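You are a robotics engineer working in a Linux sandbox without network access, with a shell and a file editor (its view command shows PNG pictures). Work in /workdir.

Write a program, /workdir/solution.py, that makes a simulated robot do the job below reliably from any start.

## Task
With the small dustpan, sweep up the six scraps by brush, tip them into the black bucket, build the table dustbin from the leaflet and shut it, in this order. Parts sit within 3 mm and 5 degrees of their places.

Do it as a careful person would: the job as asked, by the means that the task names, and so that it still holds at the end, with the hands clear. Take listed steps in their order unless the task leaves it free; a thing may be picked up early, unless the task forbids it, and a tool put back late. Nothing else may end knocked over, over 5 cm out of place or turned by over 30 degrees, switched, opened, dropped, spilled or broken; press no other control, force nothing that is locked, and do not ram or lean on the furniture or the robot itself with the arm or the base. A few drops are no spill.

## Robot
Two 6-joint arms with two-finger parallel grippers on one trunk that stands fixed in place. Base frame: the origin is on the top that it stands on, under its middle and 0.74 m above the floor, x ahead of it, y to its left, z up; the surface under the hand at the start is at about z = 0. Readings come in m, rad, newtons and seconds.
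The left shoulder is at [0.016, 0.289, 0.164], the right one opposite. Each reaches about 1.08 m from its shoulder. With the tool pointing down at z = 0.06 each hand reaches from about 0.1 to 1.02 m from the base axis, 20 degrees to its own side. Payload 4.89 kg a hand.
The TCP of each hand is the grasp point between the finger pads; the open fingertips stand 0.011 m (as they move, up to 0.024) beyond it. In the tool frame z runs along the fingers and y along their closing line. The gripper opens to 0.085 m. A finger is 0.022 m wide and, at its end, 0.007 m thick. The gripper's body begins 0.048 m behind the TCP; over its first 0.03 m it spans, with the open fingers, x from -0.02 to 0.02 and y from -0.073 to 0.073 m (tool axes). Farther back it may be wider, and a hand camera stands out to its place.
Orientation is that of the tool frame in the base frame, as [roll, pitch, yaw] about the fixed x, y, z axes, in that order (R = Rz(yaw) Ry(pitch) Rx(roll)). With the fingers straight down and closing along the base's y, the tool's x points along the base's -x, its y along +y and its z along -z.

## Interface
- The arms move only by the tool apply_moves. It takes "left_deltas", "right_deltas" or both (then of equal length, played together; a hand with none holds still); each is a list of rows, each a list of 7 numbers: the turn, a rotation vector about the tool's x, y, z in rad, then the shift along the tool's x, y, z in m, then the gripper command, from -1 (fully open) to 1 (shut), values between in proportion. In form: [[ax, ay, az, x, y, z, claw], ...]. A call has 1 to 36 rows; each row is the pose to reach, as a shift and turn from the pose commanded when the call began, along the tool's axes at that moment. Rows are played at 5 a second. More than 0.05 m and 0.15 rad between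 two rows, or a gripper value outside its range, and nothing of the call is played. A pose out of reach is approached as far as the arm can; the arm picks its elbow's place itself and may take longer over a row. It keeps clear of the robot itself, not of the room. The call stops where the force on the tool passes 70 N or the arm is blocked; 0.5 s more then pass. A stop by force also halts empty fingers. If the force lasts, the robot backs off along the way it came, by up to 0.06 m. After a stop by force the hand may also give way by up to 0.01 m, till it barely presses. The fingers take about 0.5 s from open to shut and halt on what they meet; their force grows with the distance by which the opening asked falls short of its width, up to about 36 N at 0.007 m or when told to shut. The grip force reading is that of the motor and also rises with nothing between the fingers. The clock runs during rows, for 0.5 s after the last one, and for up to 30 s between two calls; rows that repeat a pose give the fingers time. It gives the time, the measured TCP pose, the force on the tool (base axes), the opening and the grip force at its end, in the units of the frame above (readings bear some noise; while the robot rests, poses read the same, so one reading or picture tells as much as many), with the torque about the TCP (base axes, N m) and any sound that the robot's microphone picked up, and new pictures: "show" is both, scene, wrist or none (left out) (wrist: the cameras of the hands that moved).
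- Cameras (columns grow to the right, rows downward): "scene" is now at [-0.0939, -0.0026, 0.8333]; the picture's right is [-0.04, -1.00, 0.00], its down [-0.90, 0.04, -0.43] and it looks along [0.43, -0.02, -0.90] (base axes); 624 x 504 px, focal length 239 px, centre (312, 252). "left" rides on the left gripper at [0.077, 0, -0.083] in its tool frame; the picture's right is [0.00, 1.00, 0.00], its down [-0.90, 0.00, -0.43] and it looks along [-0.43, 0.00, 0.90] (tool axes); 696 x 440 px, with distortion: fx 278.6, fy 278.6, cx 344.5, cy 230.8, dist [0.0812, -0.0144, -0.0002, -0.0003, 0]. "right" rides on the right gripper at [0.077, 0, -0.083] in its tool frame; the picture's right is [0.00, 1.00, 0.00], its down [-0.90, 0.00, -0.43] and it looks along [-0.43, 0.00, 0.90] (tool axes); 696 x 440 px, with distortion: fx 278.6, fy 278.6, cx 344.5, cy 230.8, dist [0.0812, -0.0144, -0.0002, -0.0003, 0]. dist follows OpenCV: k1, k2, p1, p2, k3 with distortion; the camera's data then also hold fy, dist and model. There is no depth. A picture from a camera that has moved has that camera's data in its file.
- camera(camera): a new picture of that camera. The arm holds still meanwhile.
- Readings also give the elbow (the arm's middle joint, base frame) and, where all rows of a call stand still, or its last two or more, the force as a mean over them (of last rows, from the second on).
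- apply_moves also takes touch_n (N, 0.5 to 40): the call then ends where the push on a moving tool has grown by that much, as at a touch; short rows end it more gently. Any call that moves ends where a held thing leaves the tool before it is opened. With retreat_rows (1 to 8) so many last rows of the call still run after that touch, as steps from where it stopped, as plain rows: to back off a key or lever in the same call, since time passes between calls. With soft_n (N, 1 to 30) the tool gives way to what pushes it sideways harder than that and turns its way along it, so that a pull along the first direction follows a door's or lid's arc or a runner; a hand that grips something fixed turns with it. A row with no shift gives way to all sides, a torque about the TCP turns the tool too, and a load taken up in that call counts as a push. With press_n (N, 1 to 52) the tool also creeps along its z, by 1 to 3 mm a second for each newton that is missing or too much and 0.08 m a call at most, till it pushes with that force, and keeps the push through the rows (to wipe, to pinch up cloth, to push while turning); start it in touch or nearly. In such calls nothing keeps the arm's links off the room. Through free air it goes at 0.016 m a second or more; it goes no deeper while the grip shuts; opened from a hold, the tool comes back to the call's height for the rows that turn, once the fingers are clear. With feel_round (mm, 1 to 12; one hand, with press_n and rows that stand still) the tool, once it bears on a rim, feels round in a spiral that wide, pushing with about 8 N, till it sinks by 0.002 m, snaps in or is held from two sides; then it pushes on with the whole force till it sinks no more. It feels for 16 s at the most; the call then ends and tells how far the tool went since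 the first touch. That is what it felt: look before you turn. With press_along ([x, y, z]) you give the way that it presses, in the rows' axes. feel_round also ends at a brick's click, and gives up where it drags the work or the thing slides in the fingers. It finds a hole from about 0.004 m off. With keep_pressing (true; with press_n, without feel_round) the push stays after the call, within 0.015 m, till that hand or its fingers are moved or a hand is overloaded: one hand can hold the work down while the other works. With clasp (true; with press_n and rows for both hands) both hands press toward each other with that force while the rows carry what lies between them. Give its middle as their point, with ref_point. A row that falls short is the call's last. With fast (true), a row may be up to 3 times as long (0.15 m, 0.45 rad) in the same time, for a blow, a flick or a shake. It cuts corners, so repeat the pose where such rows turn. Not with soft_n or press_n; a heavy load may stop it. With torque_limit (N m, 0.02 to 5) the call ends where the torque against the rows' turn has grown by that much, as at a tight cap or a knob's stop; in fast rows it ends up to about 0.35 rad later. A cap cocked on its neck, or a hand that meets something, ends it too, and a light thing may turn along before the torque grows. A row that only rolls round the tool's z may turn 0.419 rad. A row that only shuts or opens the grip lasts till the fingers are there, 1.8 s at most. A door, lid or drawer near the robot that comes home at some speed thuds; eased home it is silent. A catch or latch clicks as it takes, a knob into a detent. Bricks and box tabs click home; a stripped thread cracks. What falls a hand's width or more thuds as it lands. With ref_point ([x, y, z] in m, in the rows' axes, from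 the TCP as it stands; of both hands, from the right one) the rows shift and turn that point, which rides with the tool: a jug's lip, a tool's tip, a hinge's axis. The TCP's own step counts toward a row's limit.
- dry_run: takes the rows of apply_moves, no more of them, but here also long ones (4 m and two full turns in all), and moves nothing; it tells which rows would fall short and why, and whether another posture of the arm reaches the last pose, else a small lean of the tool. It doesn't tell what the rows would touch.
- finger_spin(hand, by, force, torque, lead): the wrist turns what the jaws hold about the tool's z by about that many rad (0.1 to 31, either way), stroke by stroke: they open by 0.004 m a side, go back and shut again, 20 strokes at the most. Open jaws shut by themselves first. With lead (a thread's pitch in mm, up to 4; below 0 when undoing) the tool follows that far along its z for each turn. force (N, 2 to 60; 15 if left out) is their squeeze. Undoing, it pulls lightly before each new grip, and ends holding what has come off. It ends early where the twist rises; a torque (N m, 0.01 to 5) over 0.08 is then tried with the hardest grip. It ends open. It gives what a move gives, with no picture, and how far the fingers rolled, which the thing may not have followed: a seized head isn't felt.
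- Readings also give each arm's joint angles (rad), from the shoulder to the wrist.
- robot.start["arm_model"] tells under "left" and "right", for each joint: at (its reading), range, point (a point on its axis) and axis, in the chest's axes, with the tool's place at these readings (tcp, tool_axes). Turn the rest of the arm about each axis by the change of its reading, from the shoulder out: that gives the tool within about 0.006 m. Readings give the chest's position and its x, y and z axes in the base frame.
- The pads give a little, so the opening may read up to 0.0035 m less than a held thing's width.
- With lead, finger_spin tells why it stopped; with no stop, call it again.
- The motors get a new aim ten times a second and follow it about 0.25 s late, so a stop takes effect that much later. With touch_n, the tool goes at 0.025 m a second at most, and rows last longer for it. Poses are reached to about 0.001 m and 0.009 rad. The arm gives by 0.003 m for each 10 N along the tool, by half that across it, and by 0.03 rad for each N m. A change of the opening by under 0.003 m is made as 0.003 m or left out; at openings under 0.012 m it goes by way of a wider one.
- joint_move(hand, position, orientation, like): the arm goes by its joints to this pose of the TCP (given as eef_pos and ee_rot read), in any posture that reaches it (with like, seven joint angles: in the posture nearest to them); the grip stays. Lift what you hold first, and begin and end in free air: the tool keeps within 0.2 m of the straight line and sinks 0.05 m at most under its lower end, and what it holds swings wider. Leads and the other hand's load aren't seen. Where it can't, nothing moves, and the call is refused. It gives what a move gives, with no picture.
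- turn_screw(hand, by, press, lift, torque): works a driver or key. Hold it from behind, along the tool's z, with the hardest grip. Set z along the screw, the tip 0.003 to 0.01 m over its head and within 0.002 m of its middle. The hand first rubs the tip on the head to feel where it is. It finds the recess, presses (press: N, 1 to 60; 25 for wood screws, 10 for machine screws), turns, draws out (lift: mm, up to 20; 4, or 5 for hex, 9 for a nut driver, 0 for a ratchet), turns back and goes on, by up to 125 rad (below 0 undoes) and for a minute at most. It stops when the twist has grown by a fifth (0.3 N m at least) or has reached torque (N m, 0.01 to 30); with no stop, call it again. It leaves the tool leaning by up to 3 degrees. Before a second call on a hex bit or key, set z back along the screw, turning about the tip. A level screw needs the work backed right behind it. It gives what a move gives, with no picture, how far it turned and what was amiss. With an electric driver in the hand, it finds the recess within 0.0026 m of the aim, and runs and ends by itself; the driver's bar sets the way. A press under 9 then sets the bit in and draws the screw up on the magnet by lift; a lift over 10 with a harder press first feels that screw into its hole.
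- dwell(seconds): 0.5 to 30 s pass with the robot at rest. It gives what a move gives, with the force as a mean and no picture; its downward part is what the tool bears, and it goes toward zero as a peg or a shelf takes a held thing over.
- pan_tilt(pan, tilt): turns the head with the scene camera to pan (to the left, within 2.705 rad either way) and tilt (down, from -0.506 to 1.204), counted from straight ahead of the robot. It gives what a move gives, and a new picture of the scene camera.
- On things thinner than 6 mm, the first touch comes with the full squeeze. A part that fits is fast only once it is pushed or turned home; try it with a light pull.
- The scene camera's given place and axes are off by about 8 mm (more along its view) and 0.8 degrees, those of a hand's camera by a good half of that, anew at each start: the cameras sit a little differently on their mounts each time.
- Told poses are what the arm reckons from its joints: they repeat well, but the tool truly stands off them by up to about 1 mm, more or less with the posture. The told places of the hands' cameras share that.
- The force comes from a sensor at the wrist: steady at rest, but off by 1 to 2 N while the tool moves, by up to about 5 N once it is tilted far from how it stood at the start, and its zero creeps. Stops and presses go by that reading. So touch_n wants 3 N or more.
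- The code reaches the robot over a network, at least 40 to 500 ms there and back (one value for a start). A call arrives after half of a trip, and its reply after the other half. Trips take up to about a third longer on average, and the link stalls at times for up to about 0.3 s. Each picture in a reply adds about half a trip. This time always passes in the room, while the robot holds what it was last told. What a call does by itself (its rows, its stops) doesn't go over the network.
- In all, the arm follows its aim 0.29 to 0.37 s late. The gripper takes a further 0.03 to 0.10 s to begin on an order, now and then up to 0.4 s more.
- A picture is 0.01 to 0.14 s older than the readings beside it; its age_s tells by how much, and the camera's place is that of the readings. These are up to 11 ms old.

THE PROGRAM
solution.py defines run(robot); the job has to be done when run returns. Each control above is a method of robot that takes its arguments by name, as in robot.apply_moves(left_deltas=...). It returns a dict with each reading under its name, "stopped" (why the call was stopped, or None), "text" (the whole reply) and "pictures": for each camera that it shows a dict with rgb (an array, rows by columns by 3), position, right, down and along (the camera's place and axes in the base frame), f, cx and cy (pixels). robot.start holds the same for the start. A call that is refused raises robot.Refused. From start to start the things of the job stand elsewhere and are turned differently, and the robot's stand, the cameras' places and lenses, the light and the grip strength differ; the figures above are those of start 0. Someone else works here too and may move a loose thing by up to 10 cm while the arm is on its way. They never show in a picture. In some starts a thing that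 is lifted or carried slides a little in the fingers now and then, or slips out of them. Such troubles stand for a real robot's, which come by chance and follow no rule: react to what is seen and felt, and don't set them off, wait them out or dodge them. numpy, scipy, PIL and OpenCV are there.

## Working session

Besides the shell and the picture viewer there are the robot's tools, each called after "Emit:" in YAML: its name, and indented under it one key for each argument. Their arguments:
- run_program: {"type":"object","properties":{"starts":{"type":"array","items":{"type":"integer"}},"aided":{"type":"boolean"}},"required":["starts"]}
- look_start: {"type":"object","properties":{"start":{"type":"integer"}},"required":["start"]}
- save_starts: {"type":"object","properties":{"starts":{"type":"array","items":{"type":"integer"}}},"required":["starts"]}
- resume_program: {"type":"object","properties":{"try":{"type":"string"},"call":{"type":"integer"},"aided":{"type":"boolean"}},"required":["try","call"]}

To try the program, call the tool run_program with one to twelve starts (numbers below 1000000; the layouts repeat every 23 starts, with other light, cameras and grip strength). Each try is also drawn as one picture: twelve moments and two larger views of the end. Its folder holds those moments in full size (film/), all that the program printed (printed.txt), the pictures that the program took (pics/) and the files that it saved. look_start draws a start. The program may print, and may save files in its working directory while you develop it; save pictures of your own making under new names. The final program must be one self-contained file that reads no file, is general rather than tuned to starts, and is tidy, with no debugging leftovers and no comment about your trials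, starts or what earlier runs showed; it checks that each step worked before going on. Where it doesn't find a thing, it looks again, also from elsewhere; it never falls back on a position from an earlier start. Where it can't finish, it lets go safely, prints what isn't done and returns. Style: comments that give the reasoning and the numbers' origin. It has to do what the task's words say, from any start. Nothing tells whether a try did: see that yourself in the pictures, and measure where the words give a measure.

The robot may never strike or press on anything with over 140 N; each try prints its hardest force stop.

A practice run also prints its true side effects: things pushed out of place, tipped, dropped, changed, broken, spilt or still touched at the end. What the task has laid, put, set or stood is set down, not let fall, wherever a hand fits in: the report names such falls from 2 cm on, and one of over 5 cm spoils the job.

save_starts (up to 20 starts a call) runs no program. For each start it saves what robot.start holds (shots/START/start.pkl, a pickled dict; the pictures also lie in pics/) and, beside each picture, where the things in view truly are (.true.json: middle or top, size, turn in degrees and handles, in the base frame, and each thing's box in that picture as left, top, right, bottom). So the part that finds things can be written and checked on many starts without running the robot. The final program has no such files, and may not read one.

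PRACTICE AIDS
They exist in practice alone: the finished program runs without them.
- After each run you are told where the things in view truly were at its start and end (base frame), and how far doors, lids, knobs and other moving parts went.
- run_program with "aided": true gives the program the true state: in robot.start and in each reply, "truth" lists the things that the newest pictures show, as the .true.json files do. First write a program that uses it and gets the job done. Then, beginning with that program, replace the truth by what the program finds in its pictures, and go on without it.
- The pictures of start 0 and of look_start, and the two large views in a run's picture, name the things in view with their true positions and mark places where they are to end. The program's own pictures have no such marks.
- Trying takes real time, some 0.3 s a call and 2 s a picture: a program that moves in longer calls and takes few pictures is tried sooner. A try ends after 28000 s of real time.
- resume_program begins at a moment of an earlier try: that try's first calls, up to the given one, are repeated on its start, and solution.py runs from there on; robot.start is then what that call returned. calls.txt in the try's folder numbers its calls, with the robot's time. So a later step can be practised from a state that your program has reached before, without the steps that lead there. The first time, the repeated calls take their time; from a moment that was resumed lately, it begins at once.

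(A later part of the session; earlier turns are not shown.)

```bash
cd /workdir && cat src/30_rig.py src/60_mover.py src/41_parts.py
```

```text
# ---------------------------------------------------------------------------------------
# Driving the robot.
# ---------------------------------------------------------------------------------------

class Rig:
    """Moves the hands to poses in the base frame. Rows count from the pose commanded last,
    which is not told; the measured pose stands in for it, so that errors do not add up."""

    def __init__(self, robot):
        self.robot, self.reading = robot, robot.start
        self.claw = {hand: -1.0 for hand in HANDS}
        self.load = {hand: None for hand in HANDS}      # the thing that a hand holds
        self.hold = {hand: None for hand in HANDS}      # its pose in the tool frame
        self.heard = ""

    def pose(self, hand):
        pose = shift(*self.reading[hand + "_eef_pos"])
        pose[:3, :3] = Rotation.from_euler("xyz", self.reading[hand + "_ee_rot"]).as_matrix()
        return pose

    def gap(self, hand):
        return min(max(self.reading[hand + "_finger_gap"], 0.0), FULL_GAP)

    def send(self, steps, **options):
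        """One call, with the steps that each hand is to make. Returns why it stopped, or None."""
        for hand, poses in steps.items():
            rows = np.column_stack([rotvec(poses), poses[:, :3, 3], np.full(len(poses), self.claw[hand])])
            options[hand + "_deltas"] = rows.tolist()
        try:
            self.reading = self.robot.apply_moves(**options)
        except self.robot.Refused as refusal:
            raise Trouble(f"a move was refused: {refusal}") from refusal
        self.heard += " " + (self.reading.get("heard") or "")
        for hand, thing in self.load.items():
            if thing:
                thing.put(self.pose(hand) @ self.hold[hand])
        return self.reading["stopped"]

    def play(self, hand, poses, **options):
        """Plays one row a pose. Returns whether that ended at a touch which was felt for."""
        start = self.pose(hand)
        for first in range(0, len(poses), 36):
            rows = np.array(poses[first:first + 36])
            stopped = self.send({hand: inverse(start) @ rows}, **options)
            if stopped and "as much as was asked" in stopped:
                return True
            if stopped:
                raise Trouble(f"the {hand} hand {stopped}")
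            # Poses are reached to 0.009 rad, which skews the far end of a long call by some mm.
            distance, angle = apart(self.pose(hand), rows[-1])
            if distance > 0.012 or angle > 0.05:
                raise Trouble(f"the {hand} hand fell {distance:.3f} m and {angle:.2f} rad short")
            start = rows[-1]
        return False

    def follow(self, hand, path, pace=1.0):
        """Runs along a path at this share of the top speed (a row may be 0.05 m and 0.15 rad),
        with a soft start and stop. The last pose is repeated, since the arm lags by 0.37 s."""
        path = np.concatenate([self.pose(hand)[None], path])
        steps = inverse(path[:-1]) @ path[1:]
        cost = np.maximum(norm(steps[:, :3, 3]) / 0.047, norm(rotvec(steps)) / 0.14) / pace
        clock = np.concatenate([[0], np.cumsum(cost + 1e-9)])
        count = math.ceil(clock[-1]) + (2 if clock[-1] > 1.5 else 0)
        speed = np.minimum(1, np.minimum(np.arange(1, count + 1), np.arange(count, 0, -1)) / 2.5)
        rows = []
        for at in np.cumsum(speed) / speed.sum() * clock[-1]:
            i = min(np.searchsorted(clock, at, side="right") - 1, len(steps) - 1)
            part = (at - clock[i]) / (clock[i + 1] - clock[i])
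            rows.append(path[i] @ nudge(part * np.concatenate([steps[i, :3, 3], rotvec(steps[i])])))
        self.play(hand, rows + rows[-1:])

    def glide(self, hand, goal, pace=0.4):
        self.follow(hand, line(self.pose(hand), goal), pace)

    def feel(self, hand, goal, step=0.004, force=4.0):
        """Goes straight toward a pose and tells whether it touched something on the way. A stop
        comes 0.25 s late, so the last 5 mm, where a touch is likeliest, go in rows of 1 mm."""
        start = self.pose(hand)
        way = goal[:3, 3] - start[:3, 3]
        near = shift(*-way * min(0.005 / (norm(way) + 1e-9), 1)) @ goal
        return self.play(hand, np.concatenate([line(start, near, step), line(near, goal, MM)]), touch_n=force)

    def grip(self, hand, gap):
        """Asks for this opening, 0 being the hardest grip, and returns the one reached."""
        claw = float(np.clip(1 - 2 * gap / FULL_GAP, -1, 1))
        if claw != self.claw[hand]:
            self.claw[hand] = claw
            self.send({hand: np.tile(np.eye(4), (3, 1, 1))})
        return self.gap(hand)


# ---------------------------------------------------------------------------------------
# Finding the way.
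# ---------------------------------------------------------------------------------------

# Room that is kept free. A hand at work moves slowly and has just looked; under way it lags
# and cuts corners. The robot itself refuses to bring a hand within 35 mm of its own links.
WORK, TRANSIT, ARM_ROOM, OWN_ROOM, ARMS_APART = 0.0012, 0.012, 0.008, 0.038, 0.035
WAITING = {"right": shift(0.42, -0.40, 0.38) @ DOWN, "left": shift(0.45, 0.27, 0.38) @ DOWN}


def lean_of(poses):
    """How far a tool leans from straight down."""
    return np.arccos(np.clip(-poses[..., 2, 2], -1, 1))


class Mover(Rig):
    """Moves the arms clear of the things, of the robot and of each other."""

    def __init__(self, robot):
        super().__init__(robot)
        self.things = []

    def others(self, *things):
        """All things but these and their riders."""
        group = [member for thing in things if thing for member in thing.group()]
        return [thing for thing in self.things if thing not in group]

    def load_points(self, hand):
        return apply(inverse(self.pose(hand)), self.load[hand].points()) if self.load[hand] else NO_LOAD

    def balls(self, hand, poses=None):
        """The figure of an arm with its present opening and load; by default, as it stands."""
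        return figure(hand, self.pose(hand)[None] if poses is None else poses, self.gap(hand), self.load_points(hand))

    def slack(self, hand, poses, gaps, things, spare, load=NO_LOAD, other_arm=None):
        """By how much each tool pose (rows) keeps more than the room due, for each ball of the
        robot and each other limit (columns). The other arm counts by the balls given, or else
        by its fixed column."""
        balls = figure(hand, poses, gaps, load)
        arm, hands, loads = balls[:, ARM_BALLS], balls[:, HAND_BALLS], balls[:, LOAD_BALLS]
        if other_arm is None:
            other_arm = self.balls(OTHER[hand])[0, COLUMN]

        def room(some, within):
            return np.minimum(distance_to(things, some[..., :3], within), some[..., 2]) - some[..., 3]

        # The balls round the gripper's body and links are rougher than those of the pads, and a load may sag.
        rough = np.minimum(HAND[:, 5] - HAND[:, 5].min(), 0.003)
        return np.column_stack([
            room(arm, 0.085) - ARM_ROOM, room(hands, 0.06) - spare - rough, room(loads, 0.03) - 1.7 * spare,
            0.1 * joints(hand, poses)[1],
            ball_gaps(hands, balls[:, LOWER_ARM]) - OWN_ROOM, ball_gaps(hands, balls[:, FOREARM_BALLS]) - 0.015,
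            ball_gaps(balls[:, WRIST_BALLS], balls[:, LOWER_ARM]) - 0.02, ball_gaps(loads, balls[:, :WRIST_BALLS.start]) - 0.015,
            ball_gaps(balls[:, ARM_BALLS.start:], MAST) - 0.015, ball_gaps(balls[:, ARM_BALLS.start:], other_arm) - ARMS_APART])

    def route(self, hand, start, goal, gap, things, load=NO_LOAD, other_arm=None):
        """Legs that lead from start to goal, or None. The hand rises no higher than it must, so
        that a thing which slips out does not fall far."""
        def check(poses):
            return self.slack(hand, poses, gap, things, TRANSIT, load, other_arm)

        ends = np.stack([start, goal])
        tight = check(ends)
        if self.slack(hand, ends[1:], gap, things, 0, load, other_arm).min() < -0.002:
            return None

        def free(poses):
            # Where an end is in a tight spot, the room is won back as the hand gets away from it.
            away = [0.1 * norm(poses[:, :2, 3] - end[:2, 3]) + 0.01 * norm(rotvec(inverse(end) @ poses)) for end in ends]
            due = np.minimum(np.minimum(tight[0] + away[0][:, None], tight[1] + away[1][:, None]), 0) - 0.0007
            return (check(poses) >= due).all()

        def swung(a, b):
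            for winding in (0, 1, -1):
                poses = swing(hand, a, b, winding)
                if joints(hand, poses)[1].min() > min(joints(hand, ends)[1].min(), 0) - 0.02 and free(poses[::4]) and free(poses):
                    return poses
            return None

        if apart(start, goal)[0] < 0.05 and apart(start, goal)[1] < 0.3 and free(line(start, goal, 0.008)):
            return [line(start, goal)]
        tops = [[start], [goal]]
        for height in np.arange(min(start[2, 3], goal[2, 3]), 0.48, 0.03):
            for top in tops:
                if top[-1][2, 3] < height < top[-1][2, 3] + 0.031 and free(line(top[-1], raised(top[-1], height), 0.01)):
                    top.append(raised(top[-1], height))
            a, b = tops[0][-1], tops[1][-1]
            if height < max(a[2, 3], b[2, 3]) + 1e-6 and (across := swung(a, b)) is not None:
                return [line(start, a), across, line(b, goal)]
        return self.detour(hand, tops, check, swung)

    def detour(self, hand, tops, check, swung):
        """Legs by way of a third pose, drawn at random; tops are the poses above the start and
        the goal that can be reached straight up."""
        start, goal = tops[0][0], tops[1][0]
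        vias = np.array([shift(*RANDOM.uniform((0.1, -0.65, 0.2), (0.65, 0.65, 0.5)) - end[:3, 3]) @ end for end in (start, goal) * 150])
        vias[:, :3, :3] = Rotation.from_rotvec(RANDOM.uniform(-2, 2, (len(vias), 1)) * UP).as_matrix() @ vias[:, :3, :3]
        vias = vias[joints(hand, vias)[1] > 0.1]
        vias = vias[check(vias).min(1) > 0]
        for via in vias[np.argsort(norm(vias[:, :3, 3] - start[:3, 3]) + norm(vias[:, :3, 3] - goal[:3, 3]))][:25]:
            a, b = ([pose for pose in top if pose[2, 3] <= via[2, 3] or pose is top[0]][-1] for top in tops)
            if (there := swung(a, via)) is not None and (back := swung(via, b)) is not None:
                return [line(start, a), there, back, line(b, goal)]
        return None

    def parkings(self, hand, busy):
        """Poses, the nearest first, in which this arm is clear of the things and of these balls."""
        here, side = self.pose(hand), MIRROR[hand]
        poses = [raised(here, height) for height in (0.25, 0.35)]
        for bearing, reach, height in itertools.product(np.arange(-140, 70, 20) * DEG, (0.3, 0.42, 0.55), (0.25, 0.38, 0.5)):
            place = (SHOULDER * (1, 1, 0) + (reach * math.cos(bearing), reach * math.sin(bearing), height)) * side
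            if self.load[hand]:
                poses += [shift(*place) @ turn(z=yaw) @ shift(*-here[:3, 3]) @ here for yaw in (-1, 0, 1)]
            else:
                poses.append(shift(*place) @ turn(z=bearing * side[1]) @ DOWN)
        poses = np.array(poses)
        poses = poses[joints(hand, poses)[1] > 0]
        poses = poses[self.slack(hand, poses, self.gap(hand), self.others(self.load[hand]), TRANSIT, self.load_points(hand),
                                 self.balls(OTHER[hand])[0]).min(1) > 0]
        gaps = np.array([ball_gaps(balls, busy) for balls in self.balls(hand, poses)[:, ARM_BALLS.start:]])
        # An arm that waits on its own side is least likely to be in the way again.
        cost = 0.5 * norm(poses[:, :3, 3] - here[:3, 3]) + norm(poses[:, :3, 3] - WAITING[hand][:3, 3]) - 3 * np.minimum(gaps, 0.15)
        return [poses[i] for i in np.argsort(cost) if gaps[i] > ARMS_APART]

    def in_the_way(self, hand, busy):
        return ball_gaps(self.balls(hand)[0, ARM_BALLS.start:], busy) < ARMS_APART

    def my_route(self, hand, goal, other_arm=None):
        return self.route(hand, self.pose(hand), goal, self.gap(hand), self.others(self.load[hand]), self.load_points(hand), other_arm)

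    def run_legs(self, hand, legs):
        for leg in legs:
            if max(apart(self.pose(hand), leg[-1])) > 0.002 or len(leg) > 1:
                self.follow(hand, leg, 0.6 if self.load[hand] else 1.0)

    def make_way(self, hand, busy):
        """Legs that take this arm out of the space of these balls: each way that there is."""
        if not self.in_the_way(hand, busy):
            yield [self.pose(hand)[None]]
        for pose in self.parkings(hand, busy)[:5]:
            if legs := self.my_route(hand, pose, self.balls(OTHER[hand])[0]):
                yield legs

    def plan(self, hand, goal, work):
        """Legs on which the other arm makes way, and legs for this hand to its goal; or None.
        Best is if the other arm is clear of the shortest route, and not only of the work."""
        other = OTHER[hand]
        if legs := self.my_route(hand, goal):
            for aside in self.make_way(other, np.concatenate([work, thinned(self.balls(hand, np.concatenate(legs)))])):
                return aside, legs
            for aside in itertools.islice(self.make_way(other, work), 3):
                if legs := self.my_route(hand, goal, self.balls(other, aside[-1][-1:])[0]):
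                    return aside, legs
        return None

    def travel(self, hand, goal, then=(), sight=np.zeros((0, 4), "f4"), other_stays=False):
        """Takes a hand to a pose. The other arm first makes way, also for the poses that this
        hand takes then and for the balls round a line of sight, unless it is to stay."""
        if other_stays:
            plan = [], self.my_route(hand, goal, self.balls(OTHER[hand])[0])
        else:
            work = np.concatenate([thinned(self.balls(hand, np.array([goal, *then]))), sight])
            plan = self.plan(hand, goal, work)
            if not plan:
                # The arms may hem each other in, so that this one has to withdraw to its own side first.
                middle = np.array([(x, 0.1 * MIRROR[hand][1], z, 0.2) for x in (0.1, 0.3, 0.5) for z in (0, 0.25, 0.5)], "f4")
                self.run_legs(hand, next(self.make_way(hand, middle), []))
                plan = self.plan(hand, goal, work)
        if not plan or not plan[1]:
            raise NoWay(f"the {hand} hand finds no way to {goal[:3, 3].round(2)}")
        self.run_legs(OTHER[hand], plan[0])
        self.run_legs(hand, plan[1])


def thinned(balls):
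    """One list of the balls of several figures, with one ball left of all that nearly coincide."""
    balls = balls[:, ARM_BALLS.start:].reshape(-1, 4)
    balls = balls[np.argsort(-balls[:, 3], kind="stable")]
    return balls[np.unique(np.rint(balls[:, :3] / 0.02), axis=0, return_index=True)[1]] + np.float32((0, 0, 0, 0.008))


# The parts, measured in close pictures. Each has its origin in the middle of its foot.
POCKET = 38.25      # from the plinth's middle to that of a roll's pocket, in mm
PLINTH = Shape([Prism(130, 110, 0, 12, corner=22), Prism(120, 100, 12, 22, corner=17, wall=4, taper=-1),
                Prism(112, 80, 12, 20.5, role="recess"), Prism(30, 30, 12, 20.5, corner=15, role="recess"),
                Prism(49, 80, 12, 20.5, role="plain")]
               + [prism for side in (-1, 1) for prism in (
                   Prism(27.5, 62, 12, 20.5, x=side * POCKET, role="recess"),
                   Prism(112, 9, 12, 20.5, y=side * 35.5, role="plain"), Prism(4, 80, 12, 20.5, x=side * 54, role="plain"))])
LYING = shift(z=0.0127) @ turn(x=math.pi / 2)
ROLL = Shape([Prism(25.6, 25.6, -half, half, corner=12.8, frame=LYING) for half in (30, 12.1)], step=0.002)     # with its band
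POD = Shape([Prism(28, 28, 0.5, 23.4, corner=14, taper=0.5)], step=0.002)
SHELL = Shape([Prism(130, 110, 0, 138, corner=22, wall=3), Prism(137, 117, 124, 128, corner=25, wall=4),
               Prism(126, 106, 30, 34, corner=20, wall=12)], step=0.006)
BUCKET = Shape([Prism(118, 98, 0, 114, corner=17, wall=3, taper=5), Prism(106, 86, 0, 3, corner=10, role="plain"),
                Prism(104, 84, 0, 3, corner=9, role="recess")], step=0.006)
HOOP = Shape([Prism(128.5, 108.5, 0, 12, corner=22, wall=4.2)])
# The collar's hinge is on its +y side. The tenons are named after the clips that go on them,
# as the leaflet's view from the front has them; a clip's +x points away from the bin.
TENONS = {"hook": flat(-0.084, 0, math.pi), "comb": flat(0.084, 0, 0), "label": flat(0, -0.076, -math.pi / 2)}
COLLAR = Shape([Prism(138, 118, 0, 26, corner=25, wall=3), Prism(134, 114, 26, 30, corner=23, wall=13, taper=-2)]
               + [Prism(26, 35, 2, 5, x=-4, frame=frame) for frame in TENONS.values()]
               + [Prism(3.5, 16, 5, 20.5, taper=-1, frame=frame) for frame in TENONS.values()]
               + [Prism(12, 8, 30, 36, x=x, y=54, role="plain") for x in (-36, 36)])
HINGE = shift(0, 0.054, 0.032)
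LID_OPEN = 95.5 * DEG
LID = Shape([Prism(124, 101, -2, 1, y=-52.5, corner=18), Prism(36, 18, -2, 1, y=-112)], step=0.006)
CLIP = [Prism(14, 30, 0, 22), Prism(8.5, 20, -1, 0, frame=turn(x=math.pi), role="recess")]     # with its slot
COMB = Shape(CLIP + [Prism(15, 2.8, 13.5, 21.5, x=14.5, y=y) for y in np.linspace(-13.5, 13.5, 6)], step=0.002)
HOOK = Shape(CLIP + [Prism(17, 5, 13.5, 17, x=15.5, y=y) for y in (-11, 11)]
             + [Prism(4, 5, 17, 24, x=22, y=y) for y in (-11, 11)], step=0.002)
LABEL = Shape(CLIP + [Prism(2.6, 42, 2, 22, x=8.3)], [[(-7, -15, 16.5), (-7, 15, 16.5)]], step=0.002)
# The dustpan's origin is the middle of its lip, and its handle points along +y.
SLOPE = shift(0, 0.055, 0.034) @ turn(x=math.atan2(28, 52))
PAN = Shape([Prism(110, 81, 0, 3, y=60.5, role="plain"), Prism(110, 3, 0, 40, y=99.5, role="plain"),
             Prism(110, 20, -0.5, 0, y=10.5, frame=turn(x=0.14), role="plain"), Prism(17.5, 68, 25.5, 38, y=135, corner=2)]
            + [prism for x in (-53.5, 53.5) for prism in (
                Prism(3, 46, 0, 35, x=x, y=78, role="plain"), Prism(3, 27, 0, 20, x=x, y=42, role="plain"),
                Prism(3, 57, -6, 0, x=x, y=-28.5, frame=SLOPE, role="plain"))],
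            mirrored([(0, 0, 0), (55, 0, 0), (55, 101, 0), (0, 101, 0)])
            + mirrored([(55, 3, 6), (55, 55, 34), (55, 101, 40), (0, 101, 40)])
            + mirrored([(52, 3, 6), (52, 55, 34), (52, 98, 40), (0, 98, 40)])
            + mirrored([(0, 20, 3), (52, 20, 3), (52, 98, 3), (0, 98, 3)])
            + mirrored([(55, 101, 0), (55, 101, 40)]))
BRUSH = Shape([Prism(84, 33.5, 31, 51.5, corner=4), Prism(77, 28, 0, 31, taper=1)], step=0.003)
SCRAP = Shape([Prism(22, 22, 0, 13, corner=11)])
# The table has walls 20 mm behind its far and left edges.
TABLE = Shape([Prism(800, 1300, -20, 0, role="recess"), Prism(200, 1600, 0, 1000, x=515, role="plain"),
               Prism(1200, 200, 0, 1000, y=765, role="plain")], step=0.012)
# The leaflet stands like a tent, with its printed side toward -x.
LEAFLET = Shape([Prism(20, 420, -280, 0, x=side * -10, frame=shift(z=0.265) @ turn(y=-side * 0.345), role="plain")
                 for side in (-1, 1)] + [Prism(204, 440, -3, -2, role="plain")],
                [[(-96, -210, 0), (-96, 210, 0), (0, 210, 265), (0, -210, 265), (-96, -210, 0)]], step=0.008)


def gripper_shape(gap):
    """What the hand's own camera sees of the fingers: the pads and the links behind them."""
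    tip, face = tip_reach(gap) / MM, gap / 2 / MM
    return Shape([Prism(wide, deep, tip - back, tip - front, y=side * (face + off + deep / 2), role="plain")
                  for side in (-1, 1) for wide, deep, back, front, off in
                  ((23, 8.5, 39, -0.5, -0.3), (18, 12, 45, 4, 4), (30, 22, 70, 30, 3), (42, 50, 100, 42, 6))])
```

```bash
cd /workdir && echo '{}' > dev/cfg.json
```

```text
(no output)
```

Emit:
run_program:
  starts: [0,1,2]
  aided: true

```text
start 0: the program ran to its end; ended at 3653 s after 1472 calls; force stops 0; side effects: none; picture: runs/046_start0/film.png
truly, at the start (base frame, m): small dustpan middle [0.251, -0.421, 0.02], turned 37.0 degrees; black bucket middle [0.264, 0.343, 0.057], turned -178.0 degrees; bin plinth middle [0.195, -0.018, 0.011], turned -175.0 degrees; small bag roll middle [0.338, 0.001, 0.013], turned -141.0 degrees; small bag roll middle [0.451, -0.056, 0.013], turned 103.0 degrees; charcoal pod middle [0.357, 0.184, 0.012], turned 12.0 degrees; liner hoop middle [0.444, 0.058, 0.006], turned -84.0 degrees; bin shell middle [0.146, 0.156, 0.069], turned 50.0 degrees; lid collar middle [0.502, 0.404, 0.018], turned 39.0 degrees; brush comb middle [0.453, -0.117, 0.011], turned 1.0 degrees; brush hook middle [0.458, -0.225, 0.012], turned 180.0 degrees; label clip middle [0.443, -0.381, 0.009], turned -169.0 degrees; hand brush middle [0.435, -0.292, 0.042], turned -10.0 degrees; bristles middle [0.433, -0.301, 0.015], turned to -0.0 degrees (shut -45.0, open 45.0); bristles middle [0.436, -0.284, 0.015], turned to -0.0 degrees (shut -45.0, open 45.0); leaflet middle [0.625, 0.004, 0.133], turned -91.0 degrees
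truly, at the end (base frame, m): small dustpan middle [0.254, -0.425, 0.02], turned 37.0 degrees; black bucket middle [0.528, -0.469, 0.057], turned 46.0 degrees; bin plinth middle [0.195, -0.018, 0.011], turned -175.0 degrees; small bag roll middle [0.338, 0.001, 0.013], turned -141.0 degrees; small bag roll middle [0.451, -0.056, 0.013], turned 103.0 degrees; charcoal pod middle [0.357, 0.184, 0.012], turned 12.0 degrees; liner hoop middle [0.444, 0.058, 0.006], turned -84.0 degrees; bin shell middle [0.146, 0.156, 0.069], turned 50.0 degrees; lid collar middle [0.502, 0.404, 0.018], turned 39.0 degrees; brush comb middle [0.453, -0.117, 0.011], turned 1.0 degrees; brush hook middle [0.458, -0.225, 0.012], turned 180.0 degrees; label clip middle [0.443, -0.381, 0.009], turned -169.0 degrees; table bin lid middle [0.457, 0.458, 0.085], turned to 96.0 degrees (shut 0.0, open 96.0); hand brush middle [0.435, -0.293, 0.042], turned -7.0 degrees; bristles middle [0.435, -0.301, 0.015], turned to 0.1 degrees (shut -45.0, open 45.0); milk sweet wrapper middle [0.536, -0.461, 0.007], turned 127.0 degrees
truly, parts that move: bristles turns from -45 (shut) to 45 (open) degrees: -0 at the start, -0 to 0.3 on the way, 0.1 at the end; bristles turns from -45 (shut) to 45 (open) degrees: -0 at the start, -0 to 0.4 on the way, 0.1 at the end; table bin lid turns from 0 (shut) to 96 (open) degrees: 96 at the start, 96 to 96 on the way, 96 at the end; bristles turns from -45 (shut) to 45 (open) degrees: -0 at the start, -0.1 to 0.2 on the way, 0.1 at the end; bristles turns from -45 (shut) to 45 (open) degrees: 0.2 at the start, -0.1 to 0.2 on the way, 0.2 at the end; bristles turns from -45 (shut) to 45 (open) degrees: 0.3 at the start, 0.3 to 0.6 on the way, 0.6 at the end; bristles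 turns from -45 (shut) to 45 (open) degrees: 0.2 at the start, -0.1 to 0.2 on the way, -0.1 at the end; bristles turns from -45 (shut) to 45 (open) degrees: 0.2 at the start, 0.1 to 0.2 on the way, 0.1 at the end
Trouble: the left hand fell 0.016 m and 0.01 rad short.
Trouble: the left hand fell 0.017 m and 0.01 rad short.
Trouble: the left hand fell 0.019 m and 0.01 rad short.
Trouble: the left hand fell 0.016 m and 0.02 rad short.
Trouble: the left hand fell 0.023 m and 0.01 rad short.
Trouble: the left hand fell 0.023 m and 0.01 rad short.
Trouble: the left hand fell 0.013 m and 0.00 rad short.
Trouble: the fingers did not close as they should on the pan.
Trouble: the left hand fell 0.031 m and 0.01 rad short.
Trouble: the left hand fell 0.051 m and 0.00 rad short.
Trouble: the left hand fell 0.040 m and 0.01 rad short.
Trouble: the left hand fell 0.047 m and 0.00 rad short.
Trouble: the left hand fell 0.012 m and 0.00 rad short.
Trouble: the left hand fell 0.012 m and 0.00 rad short.
Trouble: the left hand fell 0.227 m and 1.36 rad short.
Trouble: the left hand finds no way to [ 0.23 -0.39  0.07].
Stopped: 1 scraps are still on the table

start 1: the program ran to its end; ended at 702 s after 300 calls; force stops 0; side effects: desk brush tipped; picture: runs/046_start1/film.png
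truly, at the start (base frame, m): small dustpan middle [0.251, -0.41, 0.02], turned -141.0 degrees; black bucket middle [0.232, 0.412, 0.057], turned -2.0 degrees; bin plinth middle [0.305, 0.031, 0.011], turned 102.0 degrees; small bag roll middle [0.42, -0.019, 0.013], turned 123.0 degrees; small bag roll middle [0.109, -0.07, 0.013], turned -85.0 degrees; charcoal pod middle [0.348, 0.179, 0.012], turned -18.0 degrees; liner hoop middle [0.367, 0.279, 0.006], turned -84.0 degrees; bin shell middle [0.257, 0.175, 0.069], turned 156.0 degrees; lid collar middle [0.426, 0.459, 0.018], turned -164.0 degrees; brush comb middle [0.368, 0.144, 0.008], turned -56.0 degrees; brush hook middle [0.454, -0.143, 0.012], turned -46.0 degrees; label clip middle [0.462, -0.337, 0.009], turned -35.0 degrees; hand brush middle [0.435, -0.242, 0.042], turned -10.0 degrees; bristles middle [0.436, -0.234, 0.015], turned to -0.0 degrees (shut -45.0, open 45.0); leaflet middle [0.609, 0.049, 0.133], turned -90.0 degrees; table bin lid middle [0.445, 0.392, 0.085], turned to 96.0 degrees (shut 0.0, open 96.0)
truly, at the end (base frame, m): small dustpan middle [0.122, -0.147, 0.02], turned 90.0 degrees; black bucket middle [0.461, -0.45, 0.057], turned 178.0 degrees; bin plinth middle [0.305, 0.031, 0.011], turned 102.0 degrees; small bag roll middle [0.42, -0.019, 0.013], turned 123.0 degrees; small bag roll middle [0.109, -0.07, 0.013], turned -85.0 degrees; liner hoop middle [0.367, 0.279, 0.006], turned -84.0 degrees; bin shell middle [0.257, 0.175, 0.069], turned 156.0 degrees; lid collar middle [0.426, 0.459, 0.018], turned -164.0 degrees; brush comb middle [0.368, 0.144, 0.008], turned -56.0 degrees; brush hook middle [0.454, -0.143, 0.012], turned -46.0 degrees; label clip middle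 [0.462, -0.337, 0.009], turned -35.0 degrees; table bin lid middle [0.445, 0.392, 0.085], turned to 96.0 degrees (shut 0.0, open 96.0); bristles middle [0.364, -0.27, 0.039], turned to 0.1 degrees (shut -45.0, open 45.0); bristles middle [0.347, -0.275, 0.039], turned to 0.1 degrees (shut -45.0, open 45.0); hand brush middle [0.355, -0.272, 0.012], turned -75.0 degrees; leaflet middle [0.609, 0.049, 0.133], turned -90.0 degrees
truly, parts that move: bristles turns from -45 (shut) to 45 (open) degrees: -0 at the start, -0 to -0 on the way, -0 at the end; table bin lid turns from 0 (shut) to 96 (open) degrees: 96 at the start, 96 to 96 on the way, 96 at the end; bristles turns from -45 (shut) to 45 (open) degrees: -0 at the start, -0 to -0 on the way, -0 at the end; bristles turns from -45 (shut) to 45 (open) degrees: -0 at the start, -0 to -0 on the way, -0 at the end; bristles turns from -45 (shut) to 45 (open) degrees: -0 at the start, -0 to -0 on the way, -0 at the end; bristles turns from -45 (shut) to 45 (open) degrees: 0 at the start, 0 to 0 on the way, 0 at the end; bristles turns from -45 (shut) to 45 (open) degrees: -0 at the start, -0 to -0 on the way, -0 at the end; bristles turns from -45 (shut) to 45 (open) degrees: 0 at the start, 0 to 0 on the way, 0 at the end
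Trouble: the right hand stopped in row 31 (right hand): the held thing left the tool; the commanded pose is now the measured one.
Trouble: the left hand fell 0.026 m and 0.00 rad short.
Trouble: the fingers met something on their way to the brush.
Trouble: the fingers did not close as they should on the brush.
Trouble: the fingers did not close as they should on the brush.
Stopped: the fingers did not close as they should on the brush

start 2: the program ran to its end; ended at 808 s after 366 calls; force stops 0; side effects: none; picture: runs/046_start2/film.png
truly, at the start (base frame, m): small dustpan middle [0.277, -0.431, 0.02], turned 163.0 degrees; black bucket middle [0.258, 0.391, 0.057], turned 120.0 degrees; bin plinth middle [0.218, 0.0, 0.011], turned -125.0 degrees; small bag roll middle [0.356, 0.044, 0.013], turned -116.0 degrees; small bag roll middle [0.367, -0.257, 0.013], turned -55.0 degrees; charcoal pod middle [0.367, 0.3, 0.012], turned -115.0 degrees; liner hoop middle [0.401, 0.17, 0.006], turned -110.0 degrees; bin shell middle [0.245, 0.188, 0.069], turned 87.0 degrees; lid collar middle [0.536, 0.39, 0.018], turned 161.0 degrees; brush comb middle [0.438, -0.235, 0.011], turned -85.0 degrees; brush hook middle [0.397, -0.028, 0.012], turned 20.0 degrees; label clip middle [0.361, -0.094, 0.009], turned 104.0 degrees; leaflet middle [0.614, 0.018, 0.133], turned -90.0 degrees; table bin lid middle [0.513, 0.323, 0.085], turned to 96.0 degrees (shut 0.0, open 96.0); hand brush middle [0.435, -0.292, 0.042], turned -10.0 degrees; bristles middle [0.433, -0.301, 0.015], turned to -0.0 degrees (shut -45.0, open 45.0)
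truly, at the end (base frame, m): small dustpan middle [0.054, -0.12, 0.02], turned 75.0 degrees; black bucket middle [0.33, 0.48, 0.057], turned -150.0 degrees; bin plinth middle [0.218, 0.0, 0.011], turned -125.0 degrees; small bag roll middle [0.356, 0.044, 0.013], turned -116.0 degrees; small bag roll middle [0.43, -0.41, 0.013], turned -55.0 degrees; charcoal pod middle [0.367, 0.3, 0.012], turned -115.0 degrees; liner hoop middle [0.401, 0.17, 0.006], turned -110.0 degrees; bin shell middle [0.245, 0.188, 0.069], turned 87.0 degrees; lid collar middle [0.536, 0.39, 0.018], turned 161.0 degrees; brush comb middle [0.438, -0.235, 0.011], turned -85.0 degrees; brush hook middle [0.397, -0.028, 0.012], turned 20.0 degrees; label clip middle [0.419, -0.11, 0.009], turned 104.0 degrees; table bin lid middle [0.513, 0.323, 0.085], turned to 96.0 degrees (shut 0.0, open 96.0); hand brush middle [0.432, -0.291, 0.042], turned -10.0 degrees; bristles middle [0.43, -0.3, 0.015], turned to 0.0 degrees (shut -45.0, open 45.0); bristles middle [0.433, -0.283, 0.015], turned to 0.0 degrees (shut -45.0, open 45.0)
truly, parts that move: table bin lid turns from 0 (shut) to 96 (open) degrees: 96 at the start, 96 to 96 on the way, 96 at the end; bristles turns from -45 (shut) to 45 (open) degrees: -0 at the start, -0.7 to 0.2 on the way, 0 at the end; bristles turns from -45 (shut) to 45 (open) degrees: -0 at the start, -0 to -0 on the way, -0 at the end; bristles turns from -45 (shut) to 45 (open) degrees: -0 at the start, -0 to -0 on the way, -0 at the end; bristles turns from -45 (shut) to 45 (open) degrees: 0 at the start, 0 to 0 on the way, 0 at the end; bristles turns from -45 (shut) to 45 (open) degrees: -0 at the start, -0 to -0 on the way, -0 at the end; bristles turns from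 -45 (shut) to 45 (open) degrees: 0 at the start, 0 to 0 on the way, 0 at the end; bristles turns from -45 (shut) to 45 (open) degrees: 0 at the start, 0 to 0 on the way, 0 at the end
Trouble: the left hand stopped in row 7 (left hand): the held thing left the tool; the commanded pose is now the measured one.
Trouble: the left hand stopped in row 18 (left hand): the held thing left the tool; the commanded pose is now the measured one.
Trouble: the bucket is not seen in the fingers as it was gripped.
Trouble: the left hand fell 0.024 m and 1.56 rad short.
Trouble: the left hand fell 0.022 m and 0.01 rad short.
Trouble: the left hand fell 0.028 m and 0.01 rad short.
Trouble: the left hand fell 0.025 m and 0.01 rad short.
Trouble: the left hand fell 0.028 m and 0.01 rad short.
Trouble: the left hand fell 0.022 m and 0.01 rad short.
Stopped: the left hand fell 0.022 m and 0.01 rad short
```

```bash
cd /workdir && ls runs | tail -4 && W=190 ./lg 046_start1
```

```text
045_start5
046_start0
046_start1
046_start2
[ 0 0] ==== 0 find the things (real 0s)
[ 0 0] survey
[ 45 82] locate shell 0.57 (257.5 174.6 0.0 y-24 t0.0) | T [-1. 0. 0.] y156.0 t0
[ 45 82] locate bucket 0.54 (232.1 412.1 0.0 y-2 t0.0) | T [-0. -0. 0.] y-2.0 t0
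[ 45 82] locate hoop 0.66 (367.3 279.0 0.0 y-84 t0.0) | T [-0. -0. 0.] y-84.0 t0
[ 45 82] locate plinth 0.59 (305.2 30.4 -0.0 y-79 t0.0) | T [-0. 1. -0.] y102.0 t0
[ 45 82] locate collar 0.46 (430.2 446.5 0.0 y-165 t0.0) | T [-1. 0. 0.] y-164.0 t0
[ 45 82] locate pan 0.6 (196.6 -344.9 0.0 y-141 t0.0) | T [1. 1. 0.] y-141.0 t0
[ 45 82] locate brush 0.75 (434.2 -242.8 0.0 y-10 t0.0) | T [ 1. 1. 16.] y-10.0 t0
[ 45 82] locate roll 0.63 (419.8 -20.0 0.0 y-57 t0.0) | T [0. 1. 0.] y123.0 t0
[ 45 82] locate roll 0.61 (109.0 -70.9 0.0 y-85 t0.0) | T [-0. 1. 0.] y-85.0 t0
[ 45 82] locate pod 0.69 (348.4 178.6 -0.0 y-1 t0.0) | T [-0. 0. 0.] y-18.0 t0
[ 45 82] locate comb 0.54 (360.4 154.1 4.7 y-55 t42.0) | T [0. 0. 0.] y-56.0 t43
[ 45 82] locate hook 0.61 (459.8 -149.9 0.0 y134 t0.0) | T [0. 1. 0.] y-46.0 t0
[ 45 82] locate label 0.57 (467.5 -329.3 9.6 y-127 t90.0) | T [1. 1. 1.] y-35.0 t90
[ 54 132] scraps pic 15 [(250, -190), (238, -116), (298, -142), (368, -158), (318, -198), (338, -96)]
[ 54 132] ==== 1 sweep the scraps into the bucket (real 125s)
[ 54 132] set_up 0.0
[ 54 132] bring pan
[ 54 132] pick pan <right w18 c0.45 at[ 0. 138. 44.] lean15>
[ 58 151] fu pan pic16 0.56/336 d[ 1.7 -0.9 0. ] 0.1deg (198.5 -345.7 -0.0 y-141 t0.0) | T [-1. 1. 0.] y-141.0 t0
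[ 63 160] hold pan pic17 0.57/266 0.62/263 d[ 0.6 0.3 -0. ] r[-0.2 0.2 0.1] (198.5 -345.0 24.4 y-141 t0.1) | T [-1. 1. 1.] y-141.0 t0
[ 63 160] put right to(203.0 -147.0 0.0 y90 t0.0)
[ 69 178] hold pan pic18 0.50/270 0.60/270 d[-2.1 0. 1.8] r[ 0.7 -2.2 0. ] (199.8 -145.3 19.0 y90 t2.7) | T [ 4. 0. -1.] y90.0 t4
[ 71 180] hold pan pic19 0.53/270 0.62/270 d[-2.1 0.7 1.8] r[-0.5 -2.1 0.1] (202.3 -148.8 24.8 y90 t1.2) | T [ 3. 2. -1.] y90.0 t2
[ 73 184] feel right True left [-0.7 1. -6.3] F [-0. 0. 1.]
[ 77 189] fu pan pic20 0.59/333 d[-0.2 -0.7 0. ] 0.0deg (202.8 -147.8 0.0 y90 t0.0) | T [4. 1. 0.] y90.0 t0
[ 77 189] bring bucket
[ 77 189] pick bucket <right w3 c1.74 at[ -0. -48. 120.] lean3>
[ 83 219] fu bucket pic21 0.69/137 d[-0.5 -1.2 0. ] 0.2deg (231.6 410.9 -0.0 y-2 t0.0) | T [0. 1. 0.] y-2.0 t0
[ 88 229] hold bucket pic22 0.77/110 0.80/110 d[0.4 0.7 0.4] r[-0.4 0.1 0.1] (231.4 407.9 24.4 y-2 t0.8) | T [1. 1. 1.] y-2.0 t0
[ 88 229] put right to(460.0 -450.0 0.0 y178 t0.0)
[ 96 254] hold bucket pic23 0.63/122 0.80/108 SLID d[0.4 0.4 6.2] r[-0.2 0.1 0.2] (460.1 -450.9 19.1 y178 t0.4) | T [-0. -0. 1.] y178.0 t0
[ 98 255] hold bucket pic24 0.82/108 0.82/108 d[0. 0. 0.] r[-0. 0. -0.] (459.8 -449.6 24.8 y178 t0.3) | T [ 0. -0. 1.] y178.0 t0
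[ 100 259] feel right True left [-0.7 0.6 -3.8] F [-1. 0. 0.]
[ 104 265] fu bucket pic25 0.67/143 d[0.7 0.2 0. ] 0.1deg (460.7 -449.8 -0.0 y178 t0.0) | T [ 0. -0. 0.] y178.0 t0
[ 104 265] brush_in 0.0
[ 104 265] pick brush <right w34 c0.28 at[ 0. 0. 55.] lean0>
[ 108 270] fu brush pic26 0.67/95 d[0.4 0.7 0. ] 0.1deg (434.7 -242.1 0.0 y-10 t0.0) | T [ 0. 0. 16.] y-10.0 t0
[ 113 280] hold brush pic27 0.55/111 0.64/114 d[-1. -0.1 0.1] r[ 0.2 -1.7 0.4] (436.4 -242.5 24.6 y-11 t1.5) | T [-1. 0. 17.] y-10.0 t0
[ 121 297] fu pan pic29 0.51/648 d[3.6 0.9 0. ] 0.2deg (206.4 -147.2 0.0 y90 t0.0) | T [ 0. -0. 0.] y90.0 t0
[ 121 297] scraps pic 29 [(-42, -47), (30, -30), (6, -90), (52, -132), (-10, -162), (-50, -111)]
[ 126 310] hold brush pic30 0.51/111 0.65/103 SLID d[-1.4 0.2 1.9] r[ 0.6 -1.6 -0.1] (405.1 -172.8 33.7 y84 t0.6) | T [ 0. -0. 19.] y84.0 t2
[ 128 315] feel right True left [-0.4 0.1 -3.4] F [-0. -0. 1.]
[ 132 327] stroke True
[ 144 354] fu pan pic32 0.48/636 d[-0.5 1.5 0. ] 0.5deg (205.8 -145.0 0.0 y90 t0.0) | T [ 1. -2. 0.] y90.0 t0
[ 144 354] scraps pic 32 [(49, -133), (-59, -14), (-55, -74)]
[ 149 367] hold brush pic33 0.68/105 0.68/105 d[-0. 0.1 -0. ] r[-0.1 0.3 0. ] (252.0 -237.4 35.2 y2 t0.2) | T [-1. -1. 18.] y2.0 t1
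[ 151 372] feel right True left [ 0.4 0.1 -3.4] F [ 0. 0. -0.]
[ 157 395] stroke True
[ 170 429] fu pan pic35 0.46/639 d[ 0.1 -0.4 0. ] 0.1deg (205.9 -145.6 0.0 y90 t0.0) | T [ 1. -1. 0.] y90.0 t0
[ 170 429] scraps pic 35 [(49, -134), (47, -56)]
[ 175 444] hold brush pic36 0.54/99 0.68/100 d[ 0.9 0.2 -0. ] r[ 0.8 -1.4 -0.1] (377.9 -81.9 35.0 y101 t1.9) | T [ 1. -0. 15.] y101.0 t1
[ 177 449] feel right True left [ 0. -0.5 -7.8] F [-1. -0. 0.]
[ 182 466] stroke True
[ 194 492] fu pan pic38 0.46/642 d[-0.2 -0.3 0. ] 0.0deg (205.7 -145.9 0.0 y90 t0.0) | T [ 1. -1. 0.] y90.0 t0
[ 194 492] scraps pic 38 [(46, -30)]
[ 197 507] STOPPED stopped in row 31 (right hand): the held thing left the tool; the commanded pose is now the measured one
[ 197 507] RAISE Trouble the right hand stopped in row 31 (right hand): the held thing left the tool; the commanded pose is now the measured one in travel
[ 197 507] PRINT Trouble: the right hand stopped in row 31 (right hand): the held thing left the tool; the commanded pose is now the measured one.
[ 197 507] lose brush
[ 197 507] brush_in 0.25
[ 197 507] find brush
[ 207 523] locate brush 0.38 (354.7 -268.2 0.0 y105 t0.0) | T [ -2. -5. -14.] y-74.0 t180
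[ 207 523] scan
[ 232 579] RAISE Trouble the left hand fell 0.026 m and 0.00 rad short in travel
[ 232 579] TEXT ["left hand out of reach, approached as far as the arm can: row 1 (row 1: the arm would meet the robot's body; short by 0.026 m and 0.0 rad)"] left (156.7 495.3 300.2 y-2 t16
[ 232 579] PRINT Trouble: the left hand fell 0.026 m and 0.00 rad short.
[ 232 579] brush_in 0.5
[ 232 579] find brush
[ 243 598] locate brush 0.48 (348.1 -269.8 0.0 y104 t0.0) 
[ 243 598] pick brush <right w34 c0.48 at[-4. 0. 59.] lean15>
[ 247 604] fu brush pic51 0.43/74 d[-1.7 -9.5 0. ] 2.9deg (346.4 -279.3 -0.0 y101 t0.0) | T [ 7. 6. -14.] y-74.0 t180
[ 249 606] fu brush pic52 0.46/74 d[-0.8 -2.1 0. ] 2.4deg (345.6 -281.4 -0.0 y99 t0.0) | T [ 7. 8. -14.] y-74.0 t180
[ 251 610] feel right True left [ -1.1 4.9 -18.6] F [ 0. -1. 1.]
[ 252 613] lose brush
[ 252 613] RAISE Trouble the fingers met something on their way to the brush in pick
[ 252 613] PRINT Trouble: the fingers met something on their way to the brush.
[ 252 613] brush_in 0.75
[ 252 613] find brush
[ 262 630] locate brush 0.44 (151.6 -157.1 0.0 y89 t0.0) | T [ 201. -116. -14.] y-74.0 t180
[ 262 630] pick brush <right w34 c0.20 at[ 0. 0. 55.] lean0>
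[ 266 637] fu brush pic56 0.60/85 d[ 8.8 -6.8 0. ] 0.9deg (160.3 -163.9 0.0 y90 t0.0) 
[ 268 638] fu brush pic57 0.60/95 d[ 2.1 -0.9 0. ] 0.2deg (162.4 -164.8 0.0 y90 t0.0) 
[ 273 650] lose brush
[ 273 650] RAISE Trouble the fingers did not close as they should on the brush in pick
[ 273 650] PRINT Trouble: the fingers did not close as they should on the brush.
[ 273 650] brush_in 1.0
[ 273 650] find brush
[ 283 665] locate brush 0.58 (350.6 -270.2 -5.6 y106 t3.3) 
[ 283 665] pick brush <right w34 c0.40 at[ 0. 0. 59.] lean0>
[ 289 681] fu brush pic61 0.53/95 d[ 2.2 -2.1 0. ] 0.2deg (352.8 -272.4 -5.6 y105 t3.3) | T [-1. -1. -8.] y-74.0 t180
[ 291 682] fu brush pic62 0.56/95 d[-0.2 -0.5 0. ] 0.1deg (352.6 -272.8 -5.6 y105 t3.3) | T [-1. -0. -8.] y-74.0 t180
[ 296 694] lose brush
[ 296 694] RAISE Trouble the fingers did not close as they should on the brush in pick
[ 296 694] PRINT Trouble: the fingers did not close as they should on the brush.
[ 296 694] PRINT Stopped: the fingers did not close as they should on the brush
[ 300 702] END real 633s cpu 86
```

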